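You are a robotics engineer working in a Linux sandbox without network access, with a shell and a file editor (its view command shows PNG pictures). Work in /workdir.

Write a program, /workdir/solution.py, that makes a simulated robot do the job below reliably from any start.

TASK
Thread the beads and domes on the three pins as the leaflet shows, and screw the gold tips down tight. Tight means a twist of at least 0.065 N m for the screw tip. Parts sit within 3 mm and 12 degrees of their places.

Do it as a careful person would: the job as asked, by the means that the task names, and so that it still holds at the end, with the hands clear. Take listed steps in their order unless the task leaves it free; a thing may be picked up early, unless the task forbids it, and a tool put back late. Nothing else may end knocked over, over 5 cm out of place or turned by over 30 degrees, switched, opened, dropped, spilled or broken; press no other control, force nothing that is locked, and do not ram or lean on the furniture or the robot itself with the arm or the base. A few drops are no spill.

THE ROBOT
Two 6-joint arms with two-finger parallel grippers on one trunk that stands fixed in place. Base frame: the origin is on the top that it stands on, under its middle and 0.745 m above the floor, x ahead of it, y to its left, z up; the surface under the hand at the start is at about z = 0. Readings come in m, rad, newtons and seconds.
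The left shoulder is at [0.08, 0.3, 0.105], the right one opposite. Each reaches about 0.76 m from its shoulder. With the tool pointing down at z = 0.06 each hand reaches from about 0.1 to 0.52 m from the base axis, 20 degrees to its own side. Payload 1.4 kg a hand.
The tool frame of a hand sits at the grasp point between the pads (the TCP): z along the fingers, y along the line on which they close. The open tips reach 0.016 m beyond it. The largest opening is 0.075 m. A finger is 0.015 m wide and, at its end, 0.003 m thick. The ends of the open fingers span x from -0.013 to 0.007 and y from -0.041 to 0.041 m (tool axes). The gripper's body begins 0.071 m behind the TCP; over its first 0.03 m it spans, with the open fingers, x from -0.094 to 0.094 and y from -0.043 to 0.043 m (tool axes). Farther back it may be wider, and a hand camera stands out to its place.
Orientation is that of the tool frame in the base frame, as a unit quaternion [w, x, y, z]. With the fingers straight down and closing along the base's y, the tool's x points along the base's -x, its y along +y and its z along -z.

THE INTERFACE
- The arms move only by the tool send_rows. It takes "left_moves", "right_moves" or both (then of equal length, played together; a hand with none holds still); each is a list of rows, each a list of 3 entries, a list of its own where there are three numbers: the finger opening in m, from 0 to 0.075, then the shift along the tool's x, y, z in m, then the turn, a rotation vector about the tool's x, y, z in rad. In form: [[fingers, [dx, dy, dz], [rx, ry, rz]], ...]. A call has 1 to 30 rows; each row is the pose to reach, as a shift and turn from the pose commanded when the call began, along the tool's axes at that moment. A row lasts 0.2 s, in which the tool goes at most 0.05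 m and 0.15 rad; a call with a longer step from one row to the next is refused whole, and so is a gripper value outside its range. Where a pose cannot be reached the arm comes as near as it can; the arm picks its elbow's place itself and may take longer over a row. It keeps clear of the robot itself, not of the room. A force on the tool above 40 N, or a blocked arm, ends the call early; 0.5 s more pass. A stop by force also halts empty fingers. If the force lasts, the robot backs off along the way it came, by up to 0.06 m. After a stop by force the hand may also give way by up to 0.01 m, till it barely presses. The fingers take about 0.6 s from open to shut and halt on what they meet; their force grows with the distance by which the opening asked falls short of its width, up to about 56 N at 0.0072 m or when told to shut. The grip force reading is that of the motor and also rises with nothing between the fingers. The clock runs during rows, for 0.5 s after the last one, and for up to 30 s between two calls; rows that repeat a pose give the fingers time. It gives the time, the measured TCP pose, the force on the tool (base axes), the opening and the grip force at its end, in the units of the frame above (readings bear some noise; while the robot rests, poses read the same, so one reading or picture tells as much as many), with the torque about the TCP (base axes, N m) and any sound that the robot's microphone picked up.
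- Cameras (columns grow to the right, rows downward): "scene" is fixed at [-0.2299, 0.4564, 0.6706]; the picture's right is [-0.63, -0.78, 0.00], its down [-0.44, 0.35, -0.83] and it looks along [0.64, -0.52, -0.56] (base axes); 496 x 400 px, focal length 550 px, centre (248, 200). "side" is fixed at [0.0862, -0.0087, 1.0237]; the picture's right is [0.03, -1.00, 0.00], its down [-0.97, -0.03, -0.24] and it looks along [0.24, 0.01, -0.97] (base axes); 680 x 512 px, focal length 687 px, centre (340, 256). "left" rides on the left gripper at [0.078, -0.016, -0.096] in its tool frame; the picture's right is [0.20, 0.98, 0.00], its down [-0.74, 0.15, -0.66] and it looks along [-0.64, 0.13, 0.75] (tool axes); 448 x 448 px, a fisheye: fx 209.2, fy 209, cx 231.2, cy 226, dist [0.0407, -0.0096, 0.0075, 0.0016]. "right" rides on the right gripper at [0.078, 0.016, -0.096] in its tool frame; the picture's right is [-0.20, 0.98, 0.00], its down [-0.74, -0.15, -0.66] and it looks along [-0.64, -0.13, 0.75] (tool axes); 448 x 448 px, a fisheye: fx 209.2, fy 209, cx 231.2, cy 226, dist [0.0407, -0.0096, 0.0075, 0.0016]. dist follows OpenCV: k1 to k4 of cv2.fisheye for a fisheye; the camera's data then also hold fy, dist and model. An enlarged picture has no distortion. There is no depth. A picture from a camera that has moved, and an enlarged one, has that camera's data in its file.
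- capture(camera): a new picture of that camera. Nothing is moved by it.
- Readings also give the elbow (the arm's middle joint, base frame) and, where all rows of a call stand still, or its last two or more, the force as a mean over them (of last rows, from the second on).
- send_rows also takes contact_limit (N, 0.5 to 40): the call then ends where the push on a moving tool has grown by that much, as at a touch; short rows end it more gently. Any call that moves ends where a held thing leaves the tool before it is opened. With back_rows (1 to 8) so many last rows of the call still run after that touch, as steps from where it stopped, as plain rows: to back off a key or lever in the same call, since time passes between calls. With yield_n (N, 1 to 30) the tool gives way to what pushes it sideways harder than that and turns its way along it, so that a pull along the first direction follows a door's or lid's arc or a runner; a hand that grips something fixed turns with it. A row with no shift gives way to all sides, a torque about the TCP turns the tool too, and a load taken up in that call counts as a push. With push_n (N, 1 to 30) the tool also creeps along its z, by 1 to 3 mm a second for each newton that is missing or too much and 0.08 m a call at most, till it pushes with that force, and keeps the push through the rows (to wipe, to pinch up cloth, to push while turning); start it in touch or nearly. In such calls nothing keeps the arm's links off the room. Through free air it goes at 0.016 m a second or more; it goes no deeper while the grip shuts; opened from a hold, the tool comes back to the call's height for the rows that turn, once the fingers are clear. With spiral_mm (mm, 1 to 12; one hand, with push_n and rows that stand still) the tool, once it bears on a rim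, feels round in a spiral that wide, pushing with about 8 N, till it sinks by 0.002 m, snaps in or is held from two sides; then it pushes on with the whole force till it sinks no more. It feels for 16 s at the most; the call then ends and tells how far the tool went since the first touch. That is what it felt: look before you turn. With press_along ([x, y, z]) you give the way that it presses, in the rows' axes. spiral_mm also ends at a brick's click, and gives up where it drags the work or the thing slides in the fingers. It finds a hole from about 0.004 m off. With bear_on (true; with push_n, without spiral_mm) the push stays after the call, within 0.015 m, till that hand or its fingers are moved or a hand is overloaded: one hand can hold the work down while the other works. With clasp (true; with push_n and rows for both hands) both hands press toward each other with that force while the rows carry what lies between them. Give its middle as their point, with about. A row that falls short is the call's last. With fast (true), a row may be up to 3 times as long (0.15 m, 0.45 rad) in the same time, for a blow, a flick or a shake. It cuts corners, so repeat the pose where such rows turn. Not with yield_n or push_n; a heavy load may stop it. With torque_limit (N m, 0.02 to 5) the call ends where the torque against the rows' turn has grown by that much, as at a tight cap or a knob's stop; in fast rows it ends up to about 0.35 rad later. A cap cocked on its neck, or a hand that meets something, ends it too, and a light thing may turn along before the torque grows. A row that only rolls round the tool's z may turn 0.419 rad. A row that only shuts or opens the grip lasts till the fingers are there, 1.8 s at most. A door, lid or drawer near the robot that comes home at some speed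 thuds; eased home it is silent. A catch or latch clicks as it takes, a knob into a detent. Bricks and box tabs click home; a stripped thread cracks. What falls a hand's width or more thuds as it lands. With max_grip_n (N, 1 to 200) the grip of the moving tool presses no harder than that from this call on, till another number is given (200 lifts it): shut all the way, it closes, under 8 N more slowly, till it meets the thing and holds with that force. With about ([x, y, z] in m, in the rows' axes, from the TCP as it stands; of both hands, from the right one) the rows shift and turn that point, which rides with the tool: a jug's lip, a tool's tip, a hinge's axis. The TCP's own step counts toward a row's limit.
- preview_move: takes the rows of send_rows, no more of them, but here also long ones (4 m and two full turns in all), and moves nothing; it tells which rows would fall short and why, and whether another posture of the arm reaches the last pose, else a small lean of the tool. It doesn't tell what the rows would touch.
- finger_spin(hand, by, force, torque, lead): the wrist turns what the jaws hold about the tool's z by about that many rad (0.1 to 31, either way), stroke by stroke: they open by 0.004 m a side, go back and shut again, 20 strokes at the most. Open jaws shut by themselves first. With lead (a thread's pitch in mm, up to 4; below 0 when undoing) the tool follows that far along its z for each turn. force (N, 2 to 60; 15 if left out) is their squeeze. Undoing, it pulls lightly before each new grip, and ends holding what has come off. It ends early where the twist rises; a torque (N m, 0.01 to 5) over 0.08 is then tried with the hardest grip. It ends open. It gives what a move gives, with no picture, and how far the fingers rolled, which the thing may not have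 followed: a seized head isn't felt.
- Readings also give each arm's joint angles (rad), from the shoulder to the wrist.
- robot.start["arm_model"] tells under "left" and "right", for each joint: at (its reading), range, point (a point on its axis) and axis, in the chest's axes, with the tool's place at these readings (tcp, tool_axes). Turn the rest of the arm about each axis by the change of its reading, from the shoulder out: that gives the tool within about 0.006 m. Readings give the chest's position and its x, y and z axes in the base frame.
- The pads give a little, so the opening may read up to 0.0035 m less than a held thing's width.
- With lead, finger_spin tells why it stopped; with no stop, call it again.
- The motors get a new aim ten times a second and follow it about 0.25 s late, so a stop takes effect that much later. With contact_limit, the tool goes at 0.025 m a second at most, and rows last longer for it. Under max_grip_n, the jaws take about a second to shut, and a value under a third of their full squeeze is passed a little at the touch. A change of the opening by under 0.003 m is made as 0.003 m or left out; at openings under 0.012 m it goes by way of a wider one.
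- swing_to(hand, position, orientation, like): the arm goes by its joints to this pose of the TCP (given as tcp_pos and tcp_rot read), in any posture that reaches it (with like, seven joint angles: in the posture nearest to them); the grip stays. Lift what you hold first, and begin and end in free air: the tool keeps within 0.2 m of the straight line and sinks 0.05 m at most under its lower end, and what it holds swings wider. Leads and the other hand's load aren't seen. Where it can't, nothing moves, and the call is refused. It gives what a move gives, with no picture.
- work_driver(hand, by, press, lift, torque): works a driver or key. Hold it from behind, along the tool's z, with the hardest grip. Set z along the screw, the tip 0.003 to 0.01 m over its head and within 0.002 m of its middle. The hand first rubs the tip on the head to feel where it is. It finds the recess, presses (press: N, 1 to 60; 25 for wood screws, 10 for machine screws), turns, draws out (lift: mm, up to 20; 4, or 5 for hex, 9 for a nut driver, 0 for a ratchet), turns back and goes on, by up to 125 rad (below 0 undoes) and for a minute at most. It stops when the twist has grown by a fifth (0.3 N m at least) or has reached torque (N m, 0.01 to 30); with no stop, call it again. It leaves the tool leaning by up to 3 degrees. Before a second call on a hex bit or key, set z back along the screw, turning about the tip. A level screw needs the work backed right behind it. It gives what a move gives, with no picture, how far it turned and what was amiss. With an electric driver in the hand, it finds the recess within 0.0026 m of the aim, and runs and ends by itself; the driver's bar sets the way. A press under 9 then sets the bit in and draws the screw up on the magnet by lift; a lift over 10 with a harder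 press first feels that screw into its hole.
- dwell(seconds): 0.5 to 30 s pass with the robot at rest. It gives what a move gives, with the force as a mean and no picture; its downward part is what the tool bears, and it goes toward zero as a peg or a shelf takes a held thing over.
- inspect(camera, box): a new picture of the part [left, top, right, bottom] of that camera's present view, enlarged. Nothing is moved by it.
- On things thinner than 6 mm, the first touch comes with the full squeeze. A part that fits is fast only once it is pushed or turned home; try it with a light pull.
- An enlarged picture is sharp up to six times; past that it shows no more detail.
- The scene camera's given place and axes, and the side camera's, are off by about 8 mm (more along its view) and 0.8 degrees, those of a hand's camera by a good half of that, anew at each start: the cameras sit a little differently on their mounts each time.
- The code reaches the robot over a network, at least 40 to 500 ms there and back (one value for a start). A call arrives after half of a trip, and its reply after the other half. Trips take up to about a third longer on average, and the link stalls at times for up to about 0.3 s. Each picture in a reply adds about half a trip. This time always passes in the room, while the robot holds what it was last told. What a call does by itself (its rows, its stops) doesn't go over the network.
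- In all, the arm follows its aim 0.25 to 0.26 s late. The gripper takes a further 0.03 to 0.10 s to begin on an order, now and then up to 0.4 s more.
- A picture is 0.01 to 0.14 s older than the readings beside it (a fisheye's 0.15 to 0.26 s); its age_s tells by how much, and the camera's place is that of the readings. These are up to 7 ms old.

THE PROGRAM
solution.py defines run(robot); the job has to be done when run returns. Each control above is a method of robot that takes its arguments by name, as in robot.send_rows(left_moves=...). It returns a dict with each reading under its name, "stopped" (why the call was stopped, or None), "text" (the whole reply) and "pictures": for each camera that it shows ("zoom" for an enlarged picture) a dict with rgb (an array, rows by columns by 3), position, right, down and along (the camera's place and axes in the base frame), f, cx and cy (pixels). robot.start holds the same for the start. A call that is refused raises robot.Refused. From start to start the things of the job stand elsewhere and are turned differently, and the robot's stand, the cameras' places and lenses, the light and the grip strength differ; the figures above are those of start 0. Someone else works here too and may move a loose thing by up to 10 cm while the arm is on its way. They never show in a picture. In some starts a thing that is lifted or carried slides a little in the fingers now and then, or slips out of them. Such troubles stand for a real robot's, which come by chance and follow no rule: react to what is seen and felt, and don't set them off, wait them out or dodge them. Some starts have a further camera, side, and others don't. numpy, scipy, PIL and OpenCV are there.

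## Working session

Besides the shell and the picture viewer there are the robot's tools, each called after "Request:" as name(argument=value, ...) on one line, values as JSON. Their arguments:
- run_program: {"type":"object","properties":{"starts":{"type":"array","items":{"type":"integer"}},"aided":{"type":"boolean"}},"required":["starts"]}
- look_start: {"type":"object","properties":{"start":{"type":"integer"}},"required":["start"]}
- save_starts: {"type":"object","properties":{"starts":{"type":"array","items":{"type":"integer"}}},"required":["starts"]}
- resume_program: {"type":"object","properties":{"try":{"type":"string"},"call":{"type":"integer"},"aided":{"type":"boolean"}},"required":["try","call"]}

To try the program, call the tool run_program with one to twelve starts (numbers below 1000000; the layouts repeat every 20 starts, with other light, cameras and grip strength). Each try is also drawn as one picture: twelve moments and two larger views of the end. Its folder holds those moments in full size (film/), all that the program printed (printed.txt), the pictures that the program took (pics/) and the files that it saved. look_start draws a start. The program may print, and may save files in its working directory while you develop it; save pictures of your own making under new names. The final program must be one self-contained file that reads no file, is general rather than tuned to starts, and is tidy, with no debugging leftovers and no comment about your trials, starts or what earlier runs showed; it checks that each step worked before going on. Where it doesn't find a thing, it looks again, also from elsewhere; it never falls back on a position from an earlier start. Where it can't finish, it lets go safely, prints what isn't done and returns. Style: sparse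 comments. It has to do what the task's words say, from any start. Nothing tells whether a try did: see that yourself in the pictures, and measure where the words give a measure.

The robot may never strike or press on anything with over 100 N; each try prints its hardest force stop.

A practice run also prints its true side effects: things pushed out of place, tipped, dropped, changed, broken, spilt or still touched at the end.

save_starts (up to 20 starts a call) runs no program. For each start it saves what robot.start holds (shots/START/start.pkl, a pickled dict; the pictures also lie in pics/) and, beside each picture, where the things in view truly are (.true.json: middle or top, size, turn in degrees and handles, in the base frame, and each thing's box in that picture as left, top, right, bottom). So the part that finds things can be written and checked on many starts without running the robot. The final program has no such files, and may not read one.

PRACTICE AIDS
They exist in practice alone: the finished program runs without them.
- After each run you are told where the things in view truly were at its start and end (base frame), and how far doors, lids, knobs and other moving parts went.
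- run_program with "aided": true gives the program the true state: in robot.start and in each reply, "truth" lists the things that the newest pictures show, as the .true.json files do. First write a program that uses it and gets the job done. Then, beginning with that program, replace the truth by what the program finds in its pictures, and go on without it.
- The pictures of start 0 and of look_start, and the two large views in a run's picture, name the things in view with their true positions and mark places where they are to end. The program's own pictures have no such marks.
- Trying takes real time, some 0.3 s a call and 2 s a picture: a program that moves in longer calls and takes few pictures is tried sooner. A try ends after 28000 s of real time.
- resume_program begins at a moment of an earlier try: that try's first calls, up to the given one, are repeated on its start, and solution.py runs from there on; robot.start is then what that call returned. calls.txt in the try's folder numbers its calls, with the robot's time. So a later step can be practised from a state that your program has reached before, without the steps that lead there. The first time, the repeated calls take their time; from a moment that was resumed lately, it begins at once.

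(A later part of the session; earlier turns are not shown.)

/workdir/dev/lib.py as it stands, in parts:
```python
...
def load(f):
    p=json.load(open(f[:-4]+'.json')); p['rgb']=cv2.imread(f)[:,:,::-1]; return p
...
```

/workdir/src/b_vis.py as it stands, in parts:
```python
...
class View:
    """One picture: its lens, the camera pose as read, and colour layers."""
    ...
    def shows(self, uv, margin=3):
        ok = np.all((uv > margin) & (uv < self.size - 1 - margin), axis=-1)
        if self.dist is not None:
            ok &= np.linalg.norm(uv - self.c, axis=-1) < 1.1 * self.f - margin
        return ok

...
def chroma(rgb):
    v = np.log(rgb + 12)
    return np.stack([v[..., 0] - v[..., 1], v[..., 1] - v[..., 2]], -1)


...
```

```bash
cd /workdir; cat dev/base.py dev/lib.py dev/tile.py; cat dev/e4.py | head -80
```

```text
import numpy as np, cv2, pickle, time, os
from scipy.spatial.transform import Rotation as Rot
from scipy.optimize import least_squares
np.set_printoptions(precision=4,suppress=True,linewidth=200)
def quat2R(q): return Rot.from_quat([q[1],q[2],q[3],q[0]]).as_matrix()
def R2quat(R):
    x,y,z,w=Rot.from_matrix(R).as_quat(); return [float(w),float(x),float(y),float(z)]
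def tool(az,tilt): return (Rot.from_euler('z',az)*Rot.from_euler('y',np.pi-tilt)).as_matrix()
LOG=[]
class Rec:
    def __init__(s,robot): s.r=robot; s.start=robot.start; s.last=robot.start; s.Refused=robot.Refused; LOG.append(('start',{},s.strip(robot.start),None))
    def strip(s,r):
        d=dict(r); d['pictures']={c:{k:v for k,v in p.items() if k!='rgb'} for c,p in r.get('pictures',{}).items()}; return d
    def __getattr__(s,n):
        def f(tag=None,**k):
            r=getattr(s.r,n)(**k); LOG.append((n,k,s.strip(r),tag))
            if 'left_tcp_pos' in r: s.last=r
            return r
        return f
def save(): pickle.dump(LOG,open('log.pkl','wb'))
def board_truth(robot):
    P=[t for t in robot.start['truth'] if t['name'] in('spacer bead','silk bead','pearl bead','small dome','large dome','screw tip')]
    c=np.mean([t['centre'] for t in P],0); yaw=np.radians(P[0]['yaw']+90)
    R=Rot.from_euler('z',yaw).as_matrix(); o=c+R@[-0.0133,0.0183,0]; o[2]=0
    return o,R
class Arm0:
    def __init__(s,rb,h):
        s.rb=rb;s.h=h;s.g=0.075; s.base=np.array([0.06,0.3 if h=='left' else -0.3,0]); s.p,s.R=s.meas()
    def meas(s): r=s.rb.last; return np.array(r[s.h+'_tcp_pos']),quat2R(r[s.h+'_tcp_rot'])
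    def az(s,p): d=p-s.base; return np.arctan2(d[1],d[0])
    def swing(s,p,R):
        r=s.rb.swing_to(hand=s.h,position=[float(x) for x in p],orientation=R2quat(R)); s.p,s.R=np.array(p),R; return r
    def path(s,poses,g=None,tag=None,**k):
        if g is not None: s.g=g
        rows=[[float(s.g),(s.R.T@(p-s.p)).tolist(),Rot.from_matrix(s.R.T@R).as_rotvec().tolist()] for p,R in poses]
        r=s.rb.send_rows(tag=tag or dict(h=s.h,p=poses[-1][0],R=poses[-1][1]),**{s.h+'_moves':rows},**k); s.p,s.R=poses[-1]; return r
    def go(s,p,R=None,g=None,step=0.03,hold=0,**k):
        R=s.R if R is None else R; p=np.array(p); w=Rot.from_matrix(s.R.T@R).as_rotvec()
        n=int(max(1,np.ceil(np.linalg.norm(p-s.p)/step),np.ceil(np.linalg.norm(w)/0.12)))
        P=[(s.p+(p-s.p)*i/n,s.R@Rot.from_rotvec(w*i/n).as_matrix()) for i in range(1,n+1)]
        return s.path(P+[P[-1]]*hold,g,**k)
def box(pic,P,half):
    d=P-pic['position']; v=np.array([d@pic['right'],d@pic['down'],d@pic['along']])
    if 'dist' in pic:
        th=np.arctan2(np.hypot(v[0],v[1]),v[2]); k=pic['dist']; r=th*(1+k[0]*th**2+k[1]*th**4+k[2]*th**6+k[3]*th**8)/np.hypot(v[0],v[1])
        u=np.array([pic['cx']+pic['f']*r*v[0],pic['cy']+pic['fy']*r*v[1]])
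    else: u=np.array([pic['cx'],pic['cy']])+pic['f']*v[:2]/v[2]
    return [int(u[0]-half),int(u[1]-half),int(u[0]+half),int(u[1]+half)]
import sys,json,glob,pickle,os
import numpy as np, cv2
np.set_printoptions(precision=2,suppress=True,linewidth=220)
for f in sorted(glob.glob('/workdir/src/[a-c]_*.py')): exec(open(f).read())
def load(f):
    p=json.load(open(f[:-4]+'.json')); p['rgb']=cv2.imread(f)[:,:,::-1]; return p
def draw(view,fit,k=2,T=None):
    im=cv2.resize(view.rgb[:,:,::-1].astype(np.uint8),None,fx=k,fy=k,interpolation=cv2.INTER_CUBIC)
    if hasattr(fit,'P'):
        uv=view.project(apply(fit.T,fit.P))
        for u,h in zip(uv,fit.hit): cv2.circle(im,tuple(int(x) for x in ((u+0.5)*k-0.5)*16),int(8*k),(0,255,0) if h else (255,0,255),-1,cv2.LINE_AA,4)
    return im
def tile(ims,n,out):
    ims=list(ims); H=max(i.shape[0] for i in ims);W=max(i.shape[1] for i in ims); ims=[np.pad(i,((0,H-i.shape[0]),(0,W-i.shape[1]),(0,0))) for i in ims]
    while len(ims)%n: ims.append(ims[0]*0)
    cv2.imwrite(out,np.vstack([np.hstack(ims[i:i+n]) for i in range(0,len(ims),n)]))
def label(im,t): cv2.putText(im,str(t),(3,14),0,0.45,(0,255,255),1); return im
def quat2R(q): return Rot.from_quat([q[1],q[2],q[3],q[0]]).as_matrix()
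def picfile(run,i):
    g=glob.glob(f'{run}/pics/{i:03d}_*.png'); return g[0] if g else None
def greyof(v,T):
    g=np.array([[x,y,FELT] for x in np.linspace(-.09,.14,12) for y in np.linspace(-.26,.26,24)]); uv=v.project(apply(T,g)); uv=uv[v.shows(uv)]
    return np.median(chroma(v.colours(uv[None])[0]),0)
def picmap(run,L):
    fs=sorted([f for f in glob.glob(f'{run}/pics/*.png') if not os.path.basename(f).startswith('000_')],key=lambda f:int(os.path.basename(f).split('_')[0]))
    idx=[i for i,l in enumerate(L) if i>0 and l[0] in('capture','inspect')]
    return dict(zip(idx,fs))
import sys,cv2,numpy as np
out=sys.argv[1]; n=int(sys.argv[2]); w=int(sys.argv[3]); ims=[]
for f in sys.argv[4:]:
    im=cv2.imread(f); h=int(round(w*im.shape[0]/im.shape[1])); im=cv2.resize(im,(w,h),interpolation=cv2.INTER_AREA if w<im.shape[1] else cv2.INTER_CUBIC)
    cv2.putText(im,f.split('/')[-1][:-4],(3,14),0,0.45,(0,255,255),1); ims.append(im)
H=max(i.shape[0] for i in ims); ims=[np.pad(i,((0,H-i.shape[0]),(0,0),(0,0))) for i in ims]
while len(ims)%n: ims.append(ims[0]*0)
cv2.imwrite(out,np.vstack([np.hstack(ims[i:i+n]) for i in range(0,len(ims),n)]))
def run(robot):
    rb=Rec(robot); o,Rb=board_truth(robot); h='right'
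    A=Arm0(rb,h); C=Chain(robot.start,h); home=A.p+[-0.05,0,0.1]
    A.swing(home,tool(0,np.radians(25)))
    p=o+[0,0,0.19]; A.go(p,tool(A.az(p),np.radians(25)),hold=3)
    q0=C.inverse(pose(A.R,A.p)); rng=np.random.default_rng(0)
    def play(Q,name):
        Ts=[C.forward(q)[0] for q in Q]; A.path([(T[:3,3],T[:3,:3]) for T in Ts],tag=dict(q=Q[-1],name=name))
    back=np.array([-0.03,-0.06,-0.06,0.06,-0.04,-0.04])
    amp=np.array([0.02,0.04,-0.04,0.035,0.025,0.02])
    for name in ('one','five','fifteen','dither','dither2','hum'):
        for i in range(8):
            q=q0+rng.normal(size=6)*0.003
            if name in('one','five','fifteen'):
                n=dict(one=1,five=5,fifteen=15)[name]
                Q=[q+back/2]+[q+back]*3+[q+back*(1-k/n) for k in range(1,n+1)]+[q]*2
            elif name=='dither': Q=[q+amp*(-1)**k*(1-k/16) for k in range(17)]+[q]
            elif name=='dither2': Q=[q+amp*(-1)**(k//2)*(1-0.6*k/24) for k in range(24)]+[q]*2
            else: Q=[q+amp*(-1)**k*(1-0.6*k/26) for k in range(27)]+[q]*2
            play(Q,name)
    for j in (0,1,2,3,4):
        play([q0+amp*(-1)**k*(1-k/16) for k in range(17)]+[q0],'reset')
        for a in (6,10,14,18,22,26,30,34,38,42):
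            for s in (1,1,-1,-1):
                qm=np.array(rb.last[h+'_joint angles'])[TURNING]; q=q0.copy(); q[j]=qm[j]; d=np.zeros(6); d[j]=s*a*1e-3*(0.6 if j in (0,4) else 1)
                play([q+d,q],('pulse',j,a*s))
    save()
```

View /workdir/start0/pics/000_scene.png

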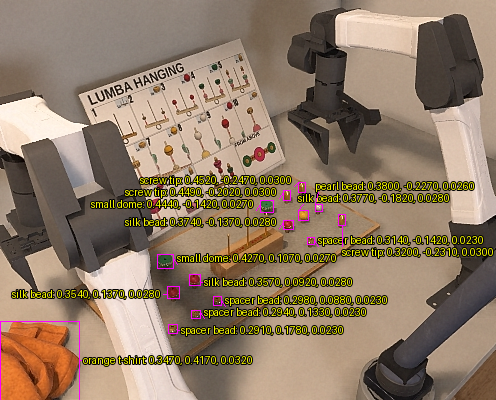

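```bash
cd /workdir; ls runs/005_start6/pics/*.png | wc -l; ls runs/005_start6 runs/006_start6/pics; cat dev/t4.py; cat dev/e2.py dev/e3.py; python3 dev/tile.py viz/a.png 6 300 $(ls runs/005_start6/pics/*zoom*.png | head -30)
```

```text
50
runs/005_start6:
calls.txt
film
film.png
log.pkl
pics
printed.txt
solution.py

runs/006_start6/pics:
000_left.json
000_left.png
000_right.json
000_right.png
000_scene.json
000_scene.png
000_side.json
000_side.png
005_zoom.json
005_zoom.png
007_zoom.json
007_zoom.png
009_zoom.json
009_zoom.png
011_zoom.json
011_zoom.png
013_zoom.json
013_zoom.png
016_zoom.json
016_zoom.png
018_zoom.json
018_zoom.png
020_zoom.json
020_zoom.png
022_zoom.json
022_zoom.png
024_zoom.json
024_zoom.png
027_zoom.json
027_zoom.png
029_zoom.json
029_zoom.png
031_zoom.json
031_zoom.png
033_zoom.json
033_zoom.png
035_zoom.json
035_zoom.png
038_zoom.json
038_zoom.png
040_zoom.json
040_zoom.png
042_zoom.json
042_zoom.png
044_zoom.json
044_zoom.png
046_zoom.json
046_zoom.png
049_zoom.json
049_zoom.png
051_zoom.json
051_zoom.png
053_zoom.json
053_zoom.png
055_zoom.json
055_zoom.png
057_zoom.json
057_zoom.png
060_zoom.json
060_zoom.png
062_zoom.json
062_zoom.png
064_zoom.json
064_zoom.png
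066_zoom.json
066_zoom.png
068_zoom.json
068_zoom.png
071_zoom.json
071_zoom.png
073_zoom.json
073_zoom.png
075_zoom.json
075_zoom.png
077_zoom.json
077_zoom.png
079_zoom.json
079_zoom.png
082_zoom.json
082_zoom.png
084_zoom.json
084_zoom.png
088_zoom.json
088_zoom.png
090_zoom.json
090_zoom.png
092_zoom.json
092_zoom.png
093_zoom.json
093_zoom.png
096_zoom.json
096_zoom.png
097_zoom.json
097_zoom.png
098_zoom.json
098_zoom.png
099_zoom.json
099_zoom.png
106_zoom.json
106_zoom.png
109_zoom.json
109_zoom.png
111_zoom.json
111_zoom.png
112_zoom.json
112_zoom.png
114_zoom.json
114_zoom.png
115_zoom.json
115_zoom.png
116_zoom.json
116_zoom.png
117_zoom.json
117_zoom.png
exec(open('/workdir/dev/lib.py').read())
from scipy.optimize import least_squares
run='runs/006_start6'; L=pickle.load(open(run+'/log.pkl','rb')); PM=picmap(run,L)
obs=[]
for i,(n,k,r,tag) in enumerate(L):
    if n=='send_rows': last=r
    if tag=='finger':
        h=k['camera']; v=View(load(PM[i])); Tm=pose(quat2R(last[h+'_tcp_rot']),last[h+'_tcp_pos']); X=inv(Tm)@v.read
        lum=v.rgb.max(2); m=(lum<88).astype(np.uint8); m=cv2.morphologyEx(m,cv2.MORPH_OPEN,np.ones((3,3)))
        cs=[c[:,0].astype(float) for c in cv2.findContours(m,cv2.RETR_EXTERNAL,cv2.CHAIN_APPROX_NONE)[0] if c[:,0,1].max()>440]
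        (h,last[h+'_grip_width'],X[:3,3]*1e3,np.round(rotvec(X[:3,:3]),4).tolist())
        obs.append((h,v,last[h+'_grip_width'],X,np.concatenate(cs)))
def cloud(p,w,s):
    xa,xb,t0,z1,xc,xd,d1,t1,zt,dw=p
    pts=[(xa,0,16),(xb,0,16),(xa,t0,zt),(xb,t0,zt),(xc,d1,z1),(xd,d1,z1),(xc,t1,z1),(xd,t1,z1)]
    P=np.array(pts)*1e-3; P[:,1]=s*(P[:,1]+w/2+dw*1e-3); return P
X0={h:np.mean([o[3] for o in obs if o[0]==h],0) for h in('left','right')}
def Tof(x,h):
    d=x[:6] if h=='left' else x[6:12]; return nudge(inv(X0[h]),d*1e-3,np.array([0,0,0.016]))
from scipy.spatial import cKDTree
def sample(x):
    out=[]
    for h,v,w,X,c in obs:
        if w<0.005: continue
        T=Tof(x,h)
        for s in(-1,1):
            P=cloud(x[12:],w,s); uv=v.project(apply(T,P)); i=cv2.convexHull(uv.astype(np.float32),returnPoints=False)[:,0]
            for a,b in zip(i,np.roll(i,-1)):
                if a>=4 and b>=4: continue
                n=unit((uv[b]-uv[a])[::-1]*[1,-1]); n*=np.sign(n@(uv[a]-uv.mean(0)))
                for t in np.linspace(0.1,0.9,max(2,int(np.linalg.norm(uv[b]-uv[a])/6))):
                    u=uv[a]+t*(uv[b]-uv[a])
                    if not v.shows(u): continue
                    j=np.linalg.norm(c-u,axis=1).argmin(); ss,rgb=strips(v,c[j][None],n[None],4); at,jump=crossing(ss,rgb,np.array([9]))
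                    out.append((h,v,w,s,a,b,t,n,c[j]+at[0]*n))
    return out
def res(x,S):
    Ts={h:Tof(x,h) for h in X0}; r=[]
    for h,v,w,s,a,b,t,n,u in S:
        P=cloud(x[12:],w,s); r.append((v.project(apply(Ts[h],P[a]+t*(P[b]-P[a])))-u)@n)
    return np.r_[r,x[:12]/np.array(([8]*3+[5]*3)*2)*3,(x[12]+x[13])*5,(x[15]+8)*5,x[21]*2,(x[20]-16)*2]
x=np.r_[0,0,0,5,-3.4,-7.3,0,0,0,3.4,-5,2.4,-5,5,2.5,-10,-16,8,0.5,6,16,0]
for it in range(7):
    S=sample(x); r=least_squares(res,x,args=(S,),loss='soft_l1',f_scale=2 if it<3 else 0.5,max_nfev=8); x=r.x; print(x,np.median(np.abs(r.fun)))
ims=[]
for h,v,w,X,c in obs:
    im=v.rgb[:,:,::-1].astype(np.uint8).copy()
    for s in(-1,1):
        uv=v.project(apply(Tof(x,h),cloud(x[12:],w,s))); cv2.polylines(im,[(cv2.convexHull(uv.astype(np.float32))*16).astype(int)],True,(0,255,0),1,cv2.LINE_AA,4)
    ims.append(im[60:300])
tile([ims[i] for i in (0,1,3,6,7,9)],3,'viz/a.png')
def run(robot):
    rb=Rec(robot); o,Rb=board_truth(robot); print(o)
    for h,sg in (('right',-1),('left',1)):
        A=Arm0(rb,h); home=A.p+[-0.05,0,0.1]
        A.swing(home,tool(0,np.radians(25)))
        for (x,y,z),tilt,daz,targets in (
            ((0,0,0.17),25,0,[((0,0,0.06),70),((0,0,0.13),30)]),
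            ((0.0,0.03*sg,0.175),45,0,[((0,0,0.07),90),((0,0,0.13),30),((0,sg*0.045,0.07),40)]),
            ((0.01,0.16*sg,0.16),25,0,[((0.01,0.16*sg,0.02),70)]),
            ((0.01,0.16*sg,0.08),30,0,[((0.01,0.16*sg,0.025),30),((0.01,0.115*sg,0.025),30),((0.01,0.205*sg,0.025),30),((0.08,0.125*sg,0.025),30),((0.08,0.187*sg,0.025),30),((0,0,0.07),50)]),
            ((-0.05,0.14*sg,0.08),40,0,[((-0.05,0.115*sg,0.02),25),((-0.05,0.205*sg,0.025),25),((0.01,0.16*sg,0.025),25)]),
            ((0.0,0.14*sg,0.25),10,0,[]),
            ):
            p=o+Rb@[x,y,z]; 
            if tilt==10: tilt=25
            A.go(p,tool(A.az(p)+daz,np.radians(tilt)),hold=3)
            pic=rb.capture(camera=h)['pictures'][h]
            for t,half in targets:
                try: rb.inspect(camera=h,box=box(pic,o+Rb@t,half))
                except robot.Refused as e: print(e)
        A.go(home,tool(0,np.radians(25)))
    for c in ('scene','side'):
        rb.capture(camera=c)
        rb.inspect(camera=c,box=box(robot.start['pictures'][c],o+[0,0,0.07],50))
    save()
def run(robot):
    rb=Rec(robot); o,Rb=board_truth(robot); print(o)
    for h in ('right','left'):
        A=Arm0(rb,h); C=Chain(robot.start,h); home=A.p+[-0.05,0,0.1]
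        A.swing(home,tool(0,np.radians(25)))
        p=o+[0,0,0.185]; A.go(p,tool(A.az(p),np.radians(25)),hold=3)
        q0=C.inverse(pose(A.R,A.p))
        if h=='right':
          for k in list(range(0,7))+list(range(5,-7,-1))+list(range(-5,7))+list(range(5,-1,-1)):
            q=q0+k*0.007*np.array([1,1,-1,1,1,1]); T=C.forward(q)[0]
            A.path([(T[:3,3],T[:3,:3])]*2,tag=dict(q=q))
            rb.inspect(camera=h,box=[150,50,310,210],tag='step')
        p=o+[-0.02,0.15*(1 if h=='left' else -1),0.16]; A.go(p,tool(A.az(p),np.radians(0)) if 0 else tool(A.az(p),np.radians(10)),hold=3)
        for g in (0.075,0.04,0.018,0.0):
            A.go(A.p,g=g,hold=4)
            rb.inspect(camera=h,box=[160,150,320,310],tag='finger')
            if g<0.03: rb.inspect(camera=h,box=[195,175,275,255],tag='finger')
        for c in ('scene','side'):
            rb.inspect(camera=c,box=box(robot.start['pictures'][c],p,45),tag='fingerside')
        A.go(home,tool(0,np.radians(25)))
    save()
```

View /workdir/viz/a.png

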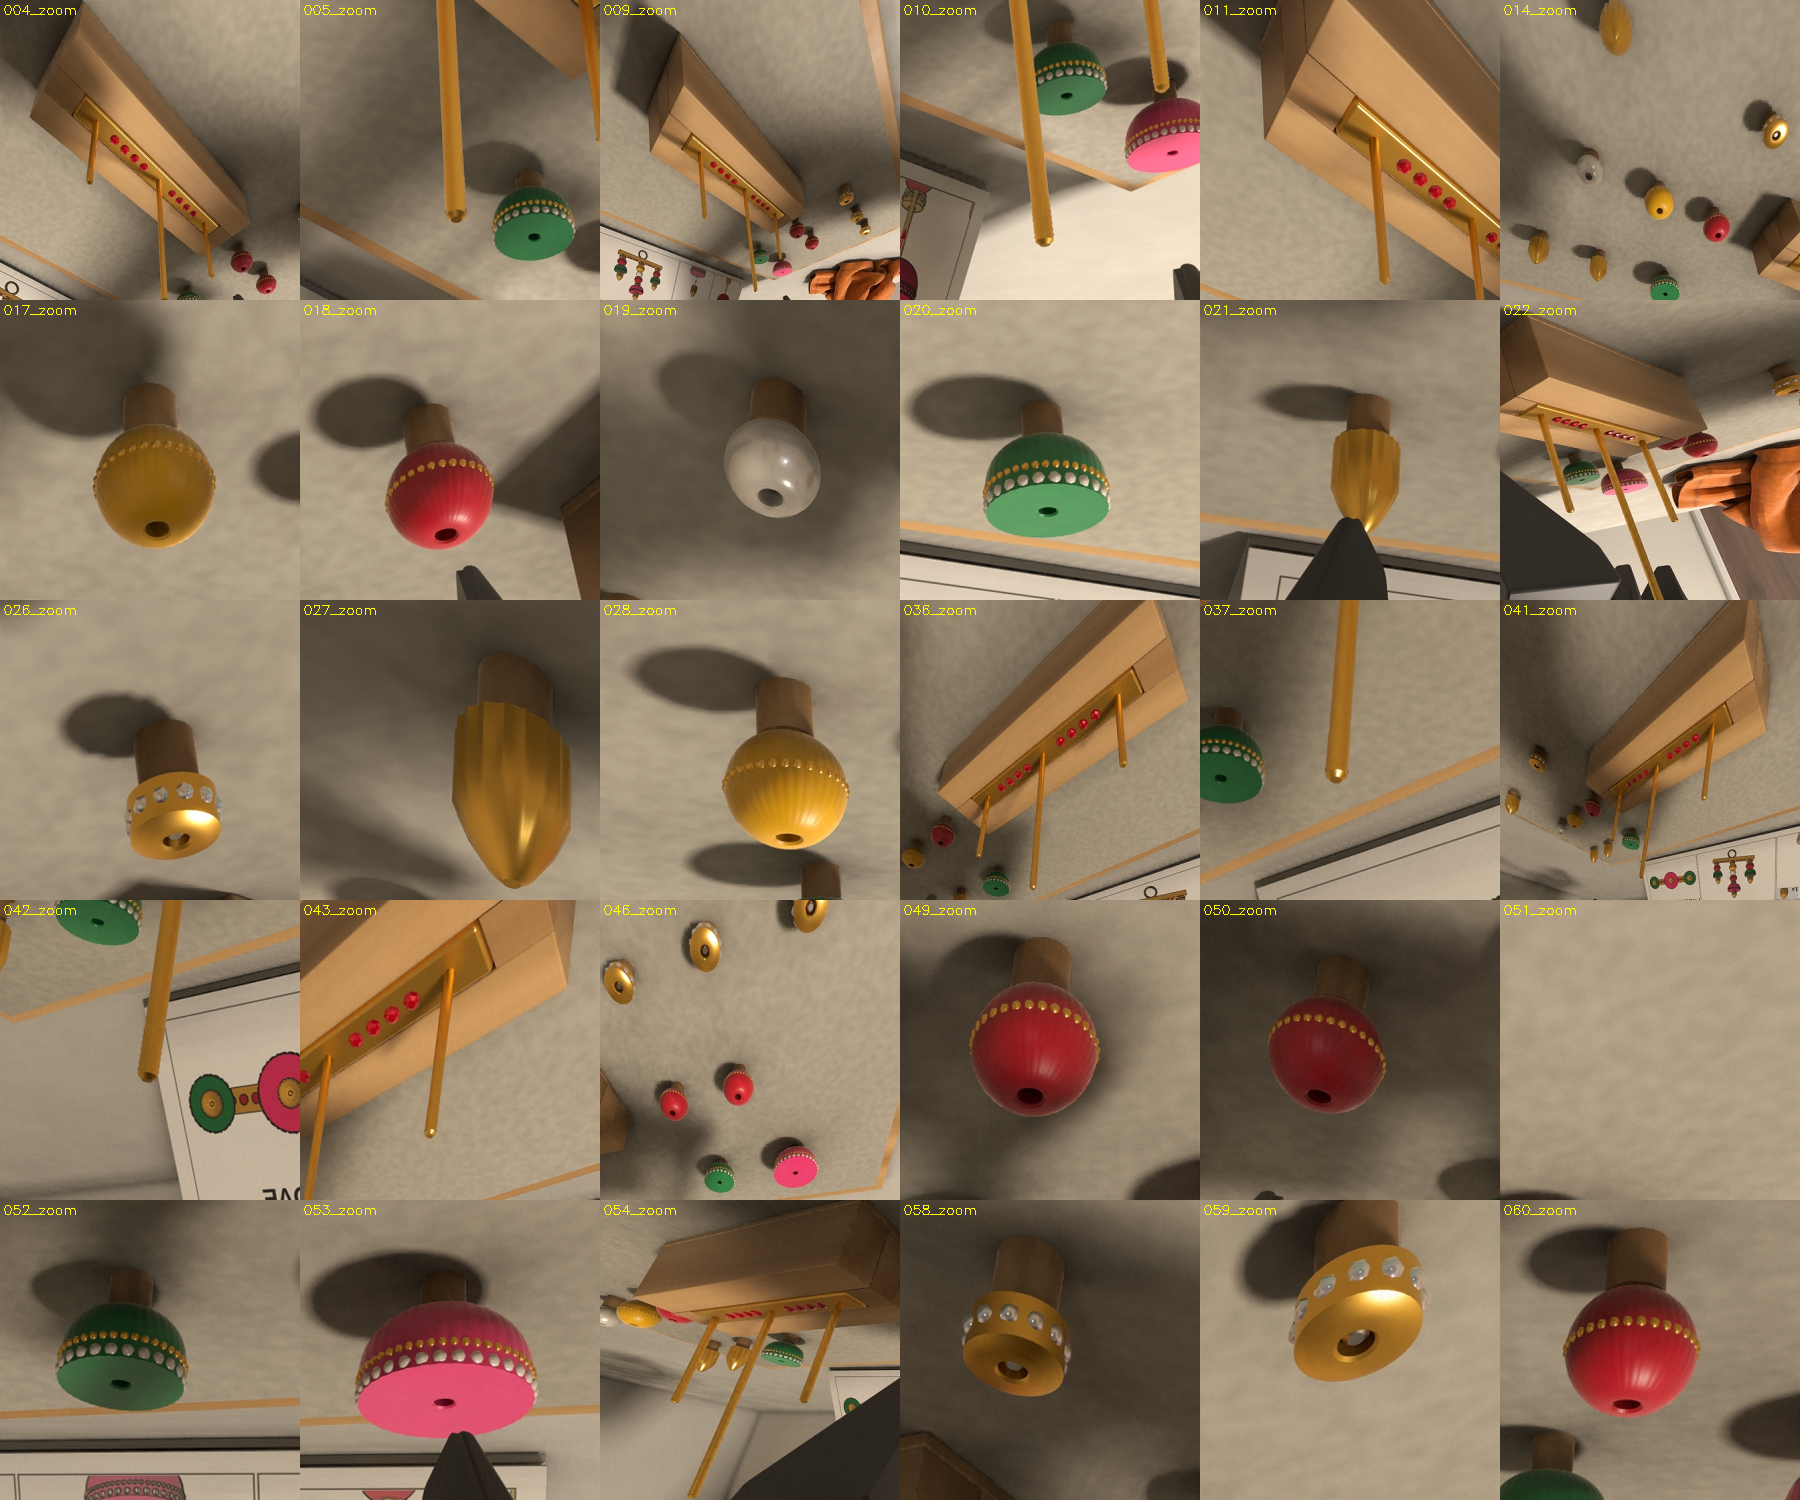

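```bash
cd /workdir; rm viz/a.png; python3 dev/tile.py viz/a.png 3 600 runs/006_start6/pics/{098,099,116,117}_zoom.png runs/006_start6/pics/000_{right,left}.png; cat runs/006_start6/pics/116_zoom.json; ls runs/006_start6/film
```

```text
{"position": [-0.0436, 0.0803, 0.9565], "right": [-0.1208, -0.9927, 0.0], "down": [-0.9496, 0.1156, -0.2915], "along": [0.2893, -0.0352, -0.9566], "f": 2219.4, "cx": 585.8, "cy": 306.7, "age_s": 0.122}00_0s.png
01_5s.png
02_16s.png
03_21s.png
04_26s.png
05_32s.png
06_42s.png
07_47s.png
08_53s.png
09_59s.png
10_71s.png
11_71s.png
```

View /workdir/viz/a.png

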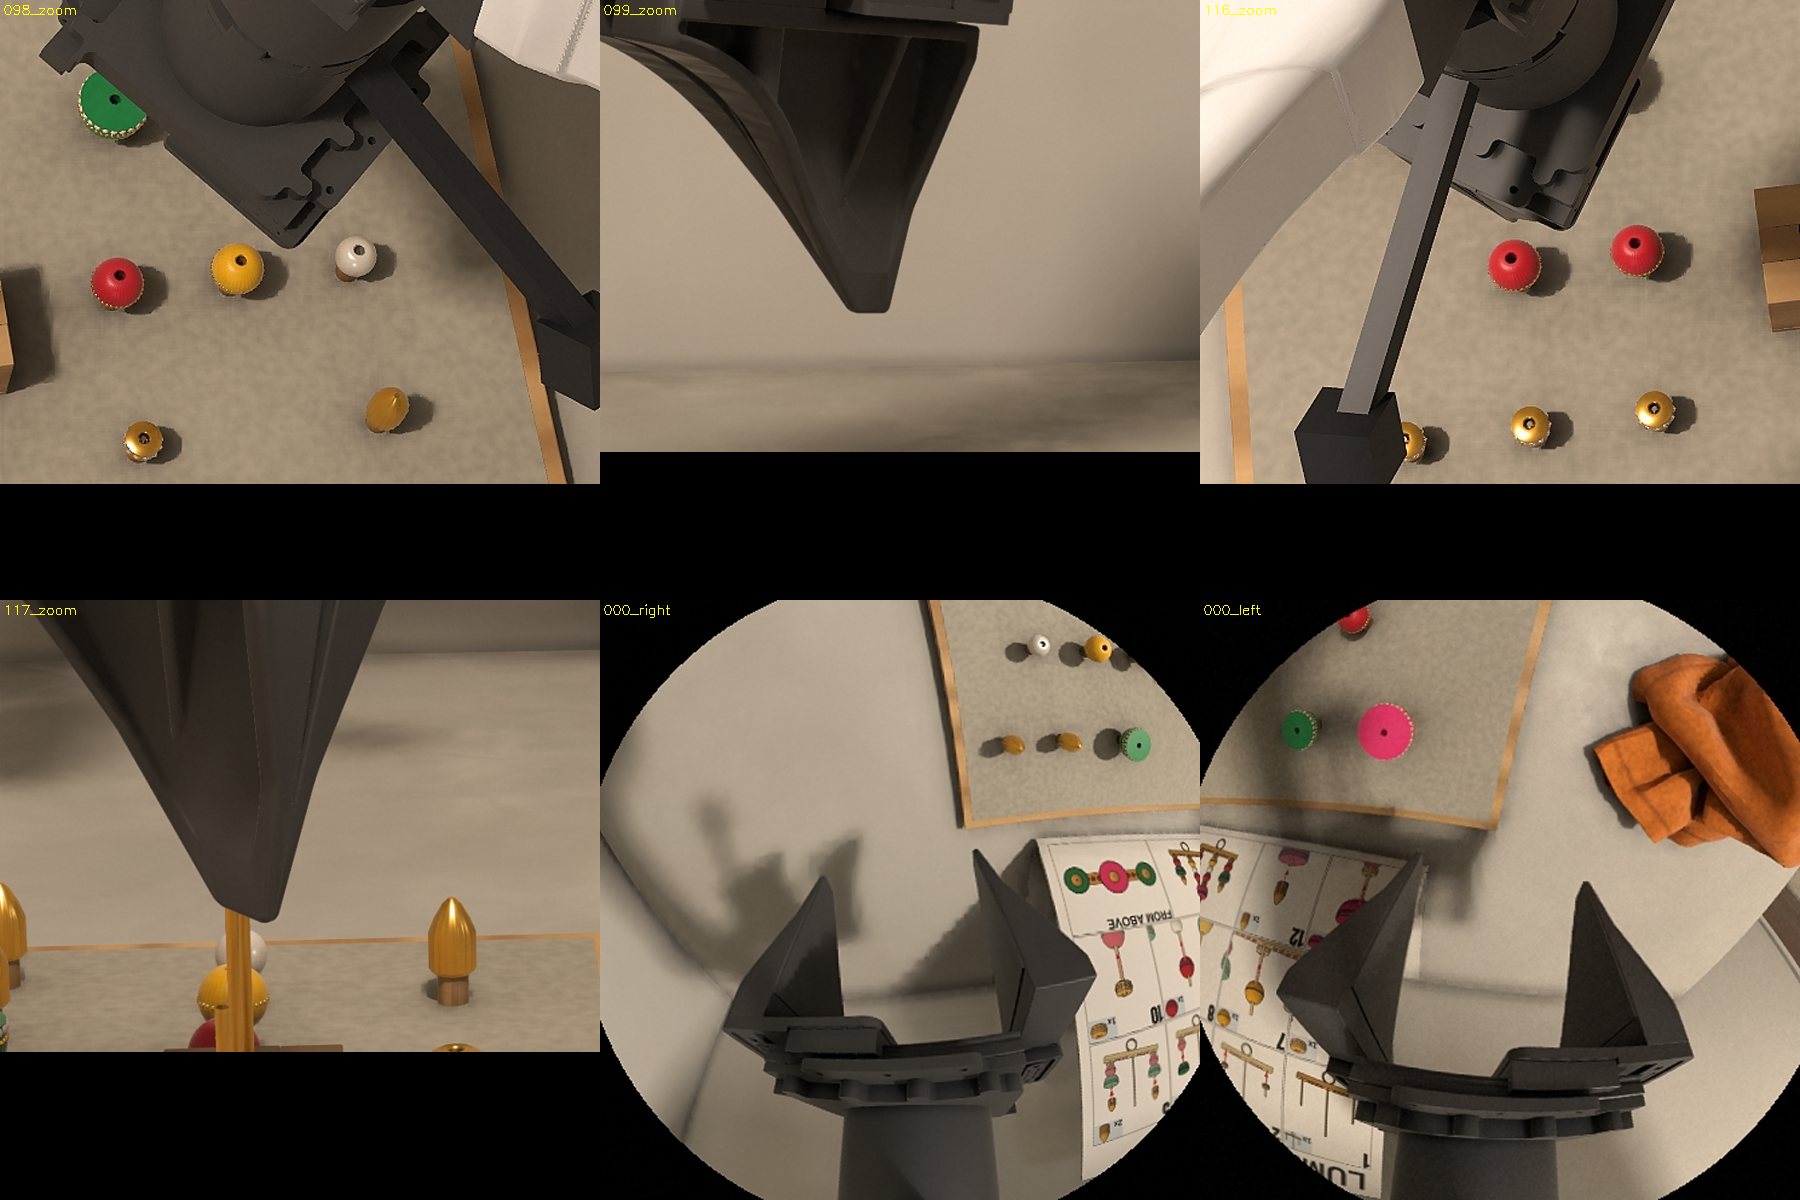

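```bash
cd /workdir; cat dev/t2.py; python3 - <<'E'
import pickle
d=pickle.load(open('viz/t2.pkl','rb')); print(type(d),len(d)); 
k=list(d.items())[:3] if isinstance(d,dict) else d[:3]; print(k)
E
```

```text
exec(open('/workdir/dev/lib.py').read())
out=pickle.load(open('viz/t1.pkl','rb'))
bare={k:BAR_TOP for k in PINS}
G=[]
for f in sorted(glob.glob('runs/005_start6/pics/*.png')):
    if '000_' in f or 'scene' in f or 'side' in f or int(f[-12:-9] if 'zoom' in f else 0)>62: continue
    v=View(load(f))
    if f in out: T,grey=out[f]; K=v.read@T; G.append(dict(T=T,K=K,obs=[],files=[]))
    ed=lambda T:kit_edges(v,T,POSTS,bare); T=inv(v.read)@K
    F=Fit(v,T,ed,grey,inv(T)[:3,3],[0.005]*3+[0.001]*3,(6,3,2) if f not in out else (2,2))
    if F.count>10:
        uv=v.project(apply(F.T,F.P))+F.miss[:,None]*F.n
        k=F.hit|((np.abs(F.miss)<2)&(f not in out))
        G[-1]['obs'].append((v,F.P[k],F.n[k],F.names[k],uv[k]))
    G[-1]['files'].append(f)
names=['rimx+','rimx-','rimy','rimz','trayx+','trayx-','trayy','trayz','standx','standy','standz','footz','pinr','pinx','piny','gemr','gemz','gemx','gemy','fu','fv','ff','partz']
rows=[];rhs=[];N=len(names)
for gi,g in enumerate(G):
  for v,P,n,nm,uv in g['obs']:
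    T=inv(v.read)@g['K']; J=jacobian(v,T,P,n,inv(T)[:3,3]); gr=J[:,3:]*1e-3; pu=v.project(apply(T,P)); r=np.sum((uv-pu)*n,1)
    for i in range(len(P)):
        a=np.zeros(N+6*len(G)); a[N+6*gi:N+6*gi+6]=J[i]*1e-3; p=P[i]; k=nm[i]; s=np.sign(p)
        def S(n_,val): a[names.index(n_)]+=val
        if k in('rim','tray'):
            if abs(p[1])>0.263: S(k+'y',gr[i,1]*s[1])
            else: S(k+'x'+('+' if p[0]>0 else '-'),gr[i,0]*s[0])
            S(k+'z',gr[i,2])
        elif k in('stand','foot','corner'):
            if abs(p[0])>0.0219:S('standx',gr[i,0]*s[0])
            if abs(p[1])>0.0699:S('standy',gr[i,1]*s[1])
            if k!='corner':S(k+'z',gr[i,2])
        elif k=='pin': S('pinr',np.linalg.norm(gr[i]));S('pinx',gr[i,0]);S('piny',gr[i,1]*s[1]*(abs(p[1])>0.02))
        elif k=='gem': S('gemr',np.linalg.norm(gr[i]));S('gemz',gr[i,2]);S('gemx',gr[i,0]);S('gemy',gr[i,1]*s[1])
        elif k in('red','yellow'): S('partz',gr[i,2])
        else: continue
        if v.dist is not None: S('fu',n[i,0]);S('fv',n[i,1]);S('ff',(pu[i]-v.c)@n[i]/v.f)
        rows.append(a);rhs.append(r[i])
A=np.array(rows);b=np.array(rhs);w=np.ones(len(b))
for it in range(6):
    H=A.T@(A*w[:,None])+np.eye(A.shape[1])*0.01; H[names.index('partz'),names.index('partz')]+=1e6; x=np.linalg.solve(H,A.T@(w*b)); r=b-A@x; w=1/(1+(r/0.5)**2)
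print(len(b),np.median(np.abs(r)))
for k,val,sd in zip(names,x,np.sqrt(np.diag(np.linalg.inv(H)))): print(k,'%.2f +- %.2f'%(val,sd*0.4),end='; ')
res={}
for gi,g in enumerate(G):
    T=nudge(g['T'],x[N+6*gi:N+6*gi+6]*1e-3,inv(g['T'])[:3,3]); v=View(load(g['files'][0]))
    for f in g['files']: res[f]=v.read@T
pickle.dump(res,open('viz/t2.pkl','wb'))
<class 'dict'> 42
[('runs/005_start6/pics/003_right.png', array([[ 0.99994016,  0.00978861,  0.00488478,  0.27603702],
       [-0.00952008,  0.99858805, -0.05226157,  0.03202396],
       [-0.00538945,  0.05221194,  0.99862148,  0.00379263],
       [ 0.        ,  0.        ,  0.        ,  1.        ]])), ('runs/005_start6/pics/004_zoom.png', array([[ 0.99994016,  0.00978861,  0.00488478,  0.27603702],
       [-0.00952008,  0.99858805, -0.05226157,  0.03202396],
       [-0.00538945,  0.05221194,  0.99862148,  0.00379263],
       [ 0.        ,  0.        ,  0.        ,  1.        ]])), ('runs/005_start6/pics/005_zoom.png', array([[ 0.99994016,  0.00978861,  0.00488478,  0.27603702],
       [-0.00952008,  0.99858805, -0.05226157,  0.03202396],
       [-0.00538945,  0.05221194,  0.99862148,  0.00379263],
       [ 0.        ,  0.        ,  0.        ,  1.        ]]))]
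```

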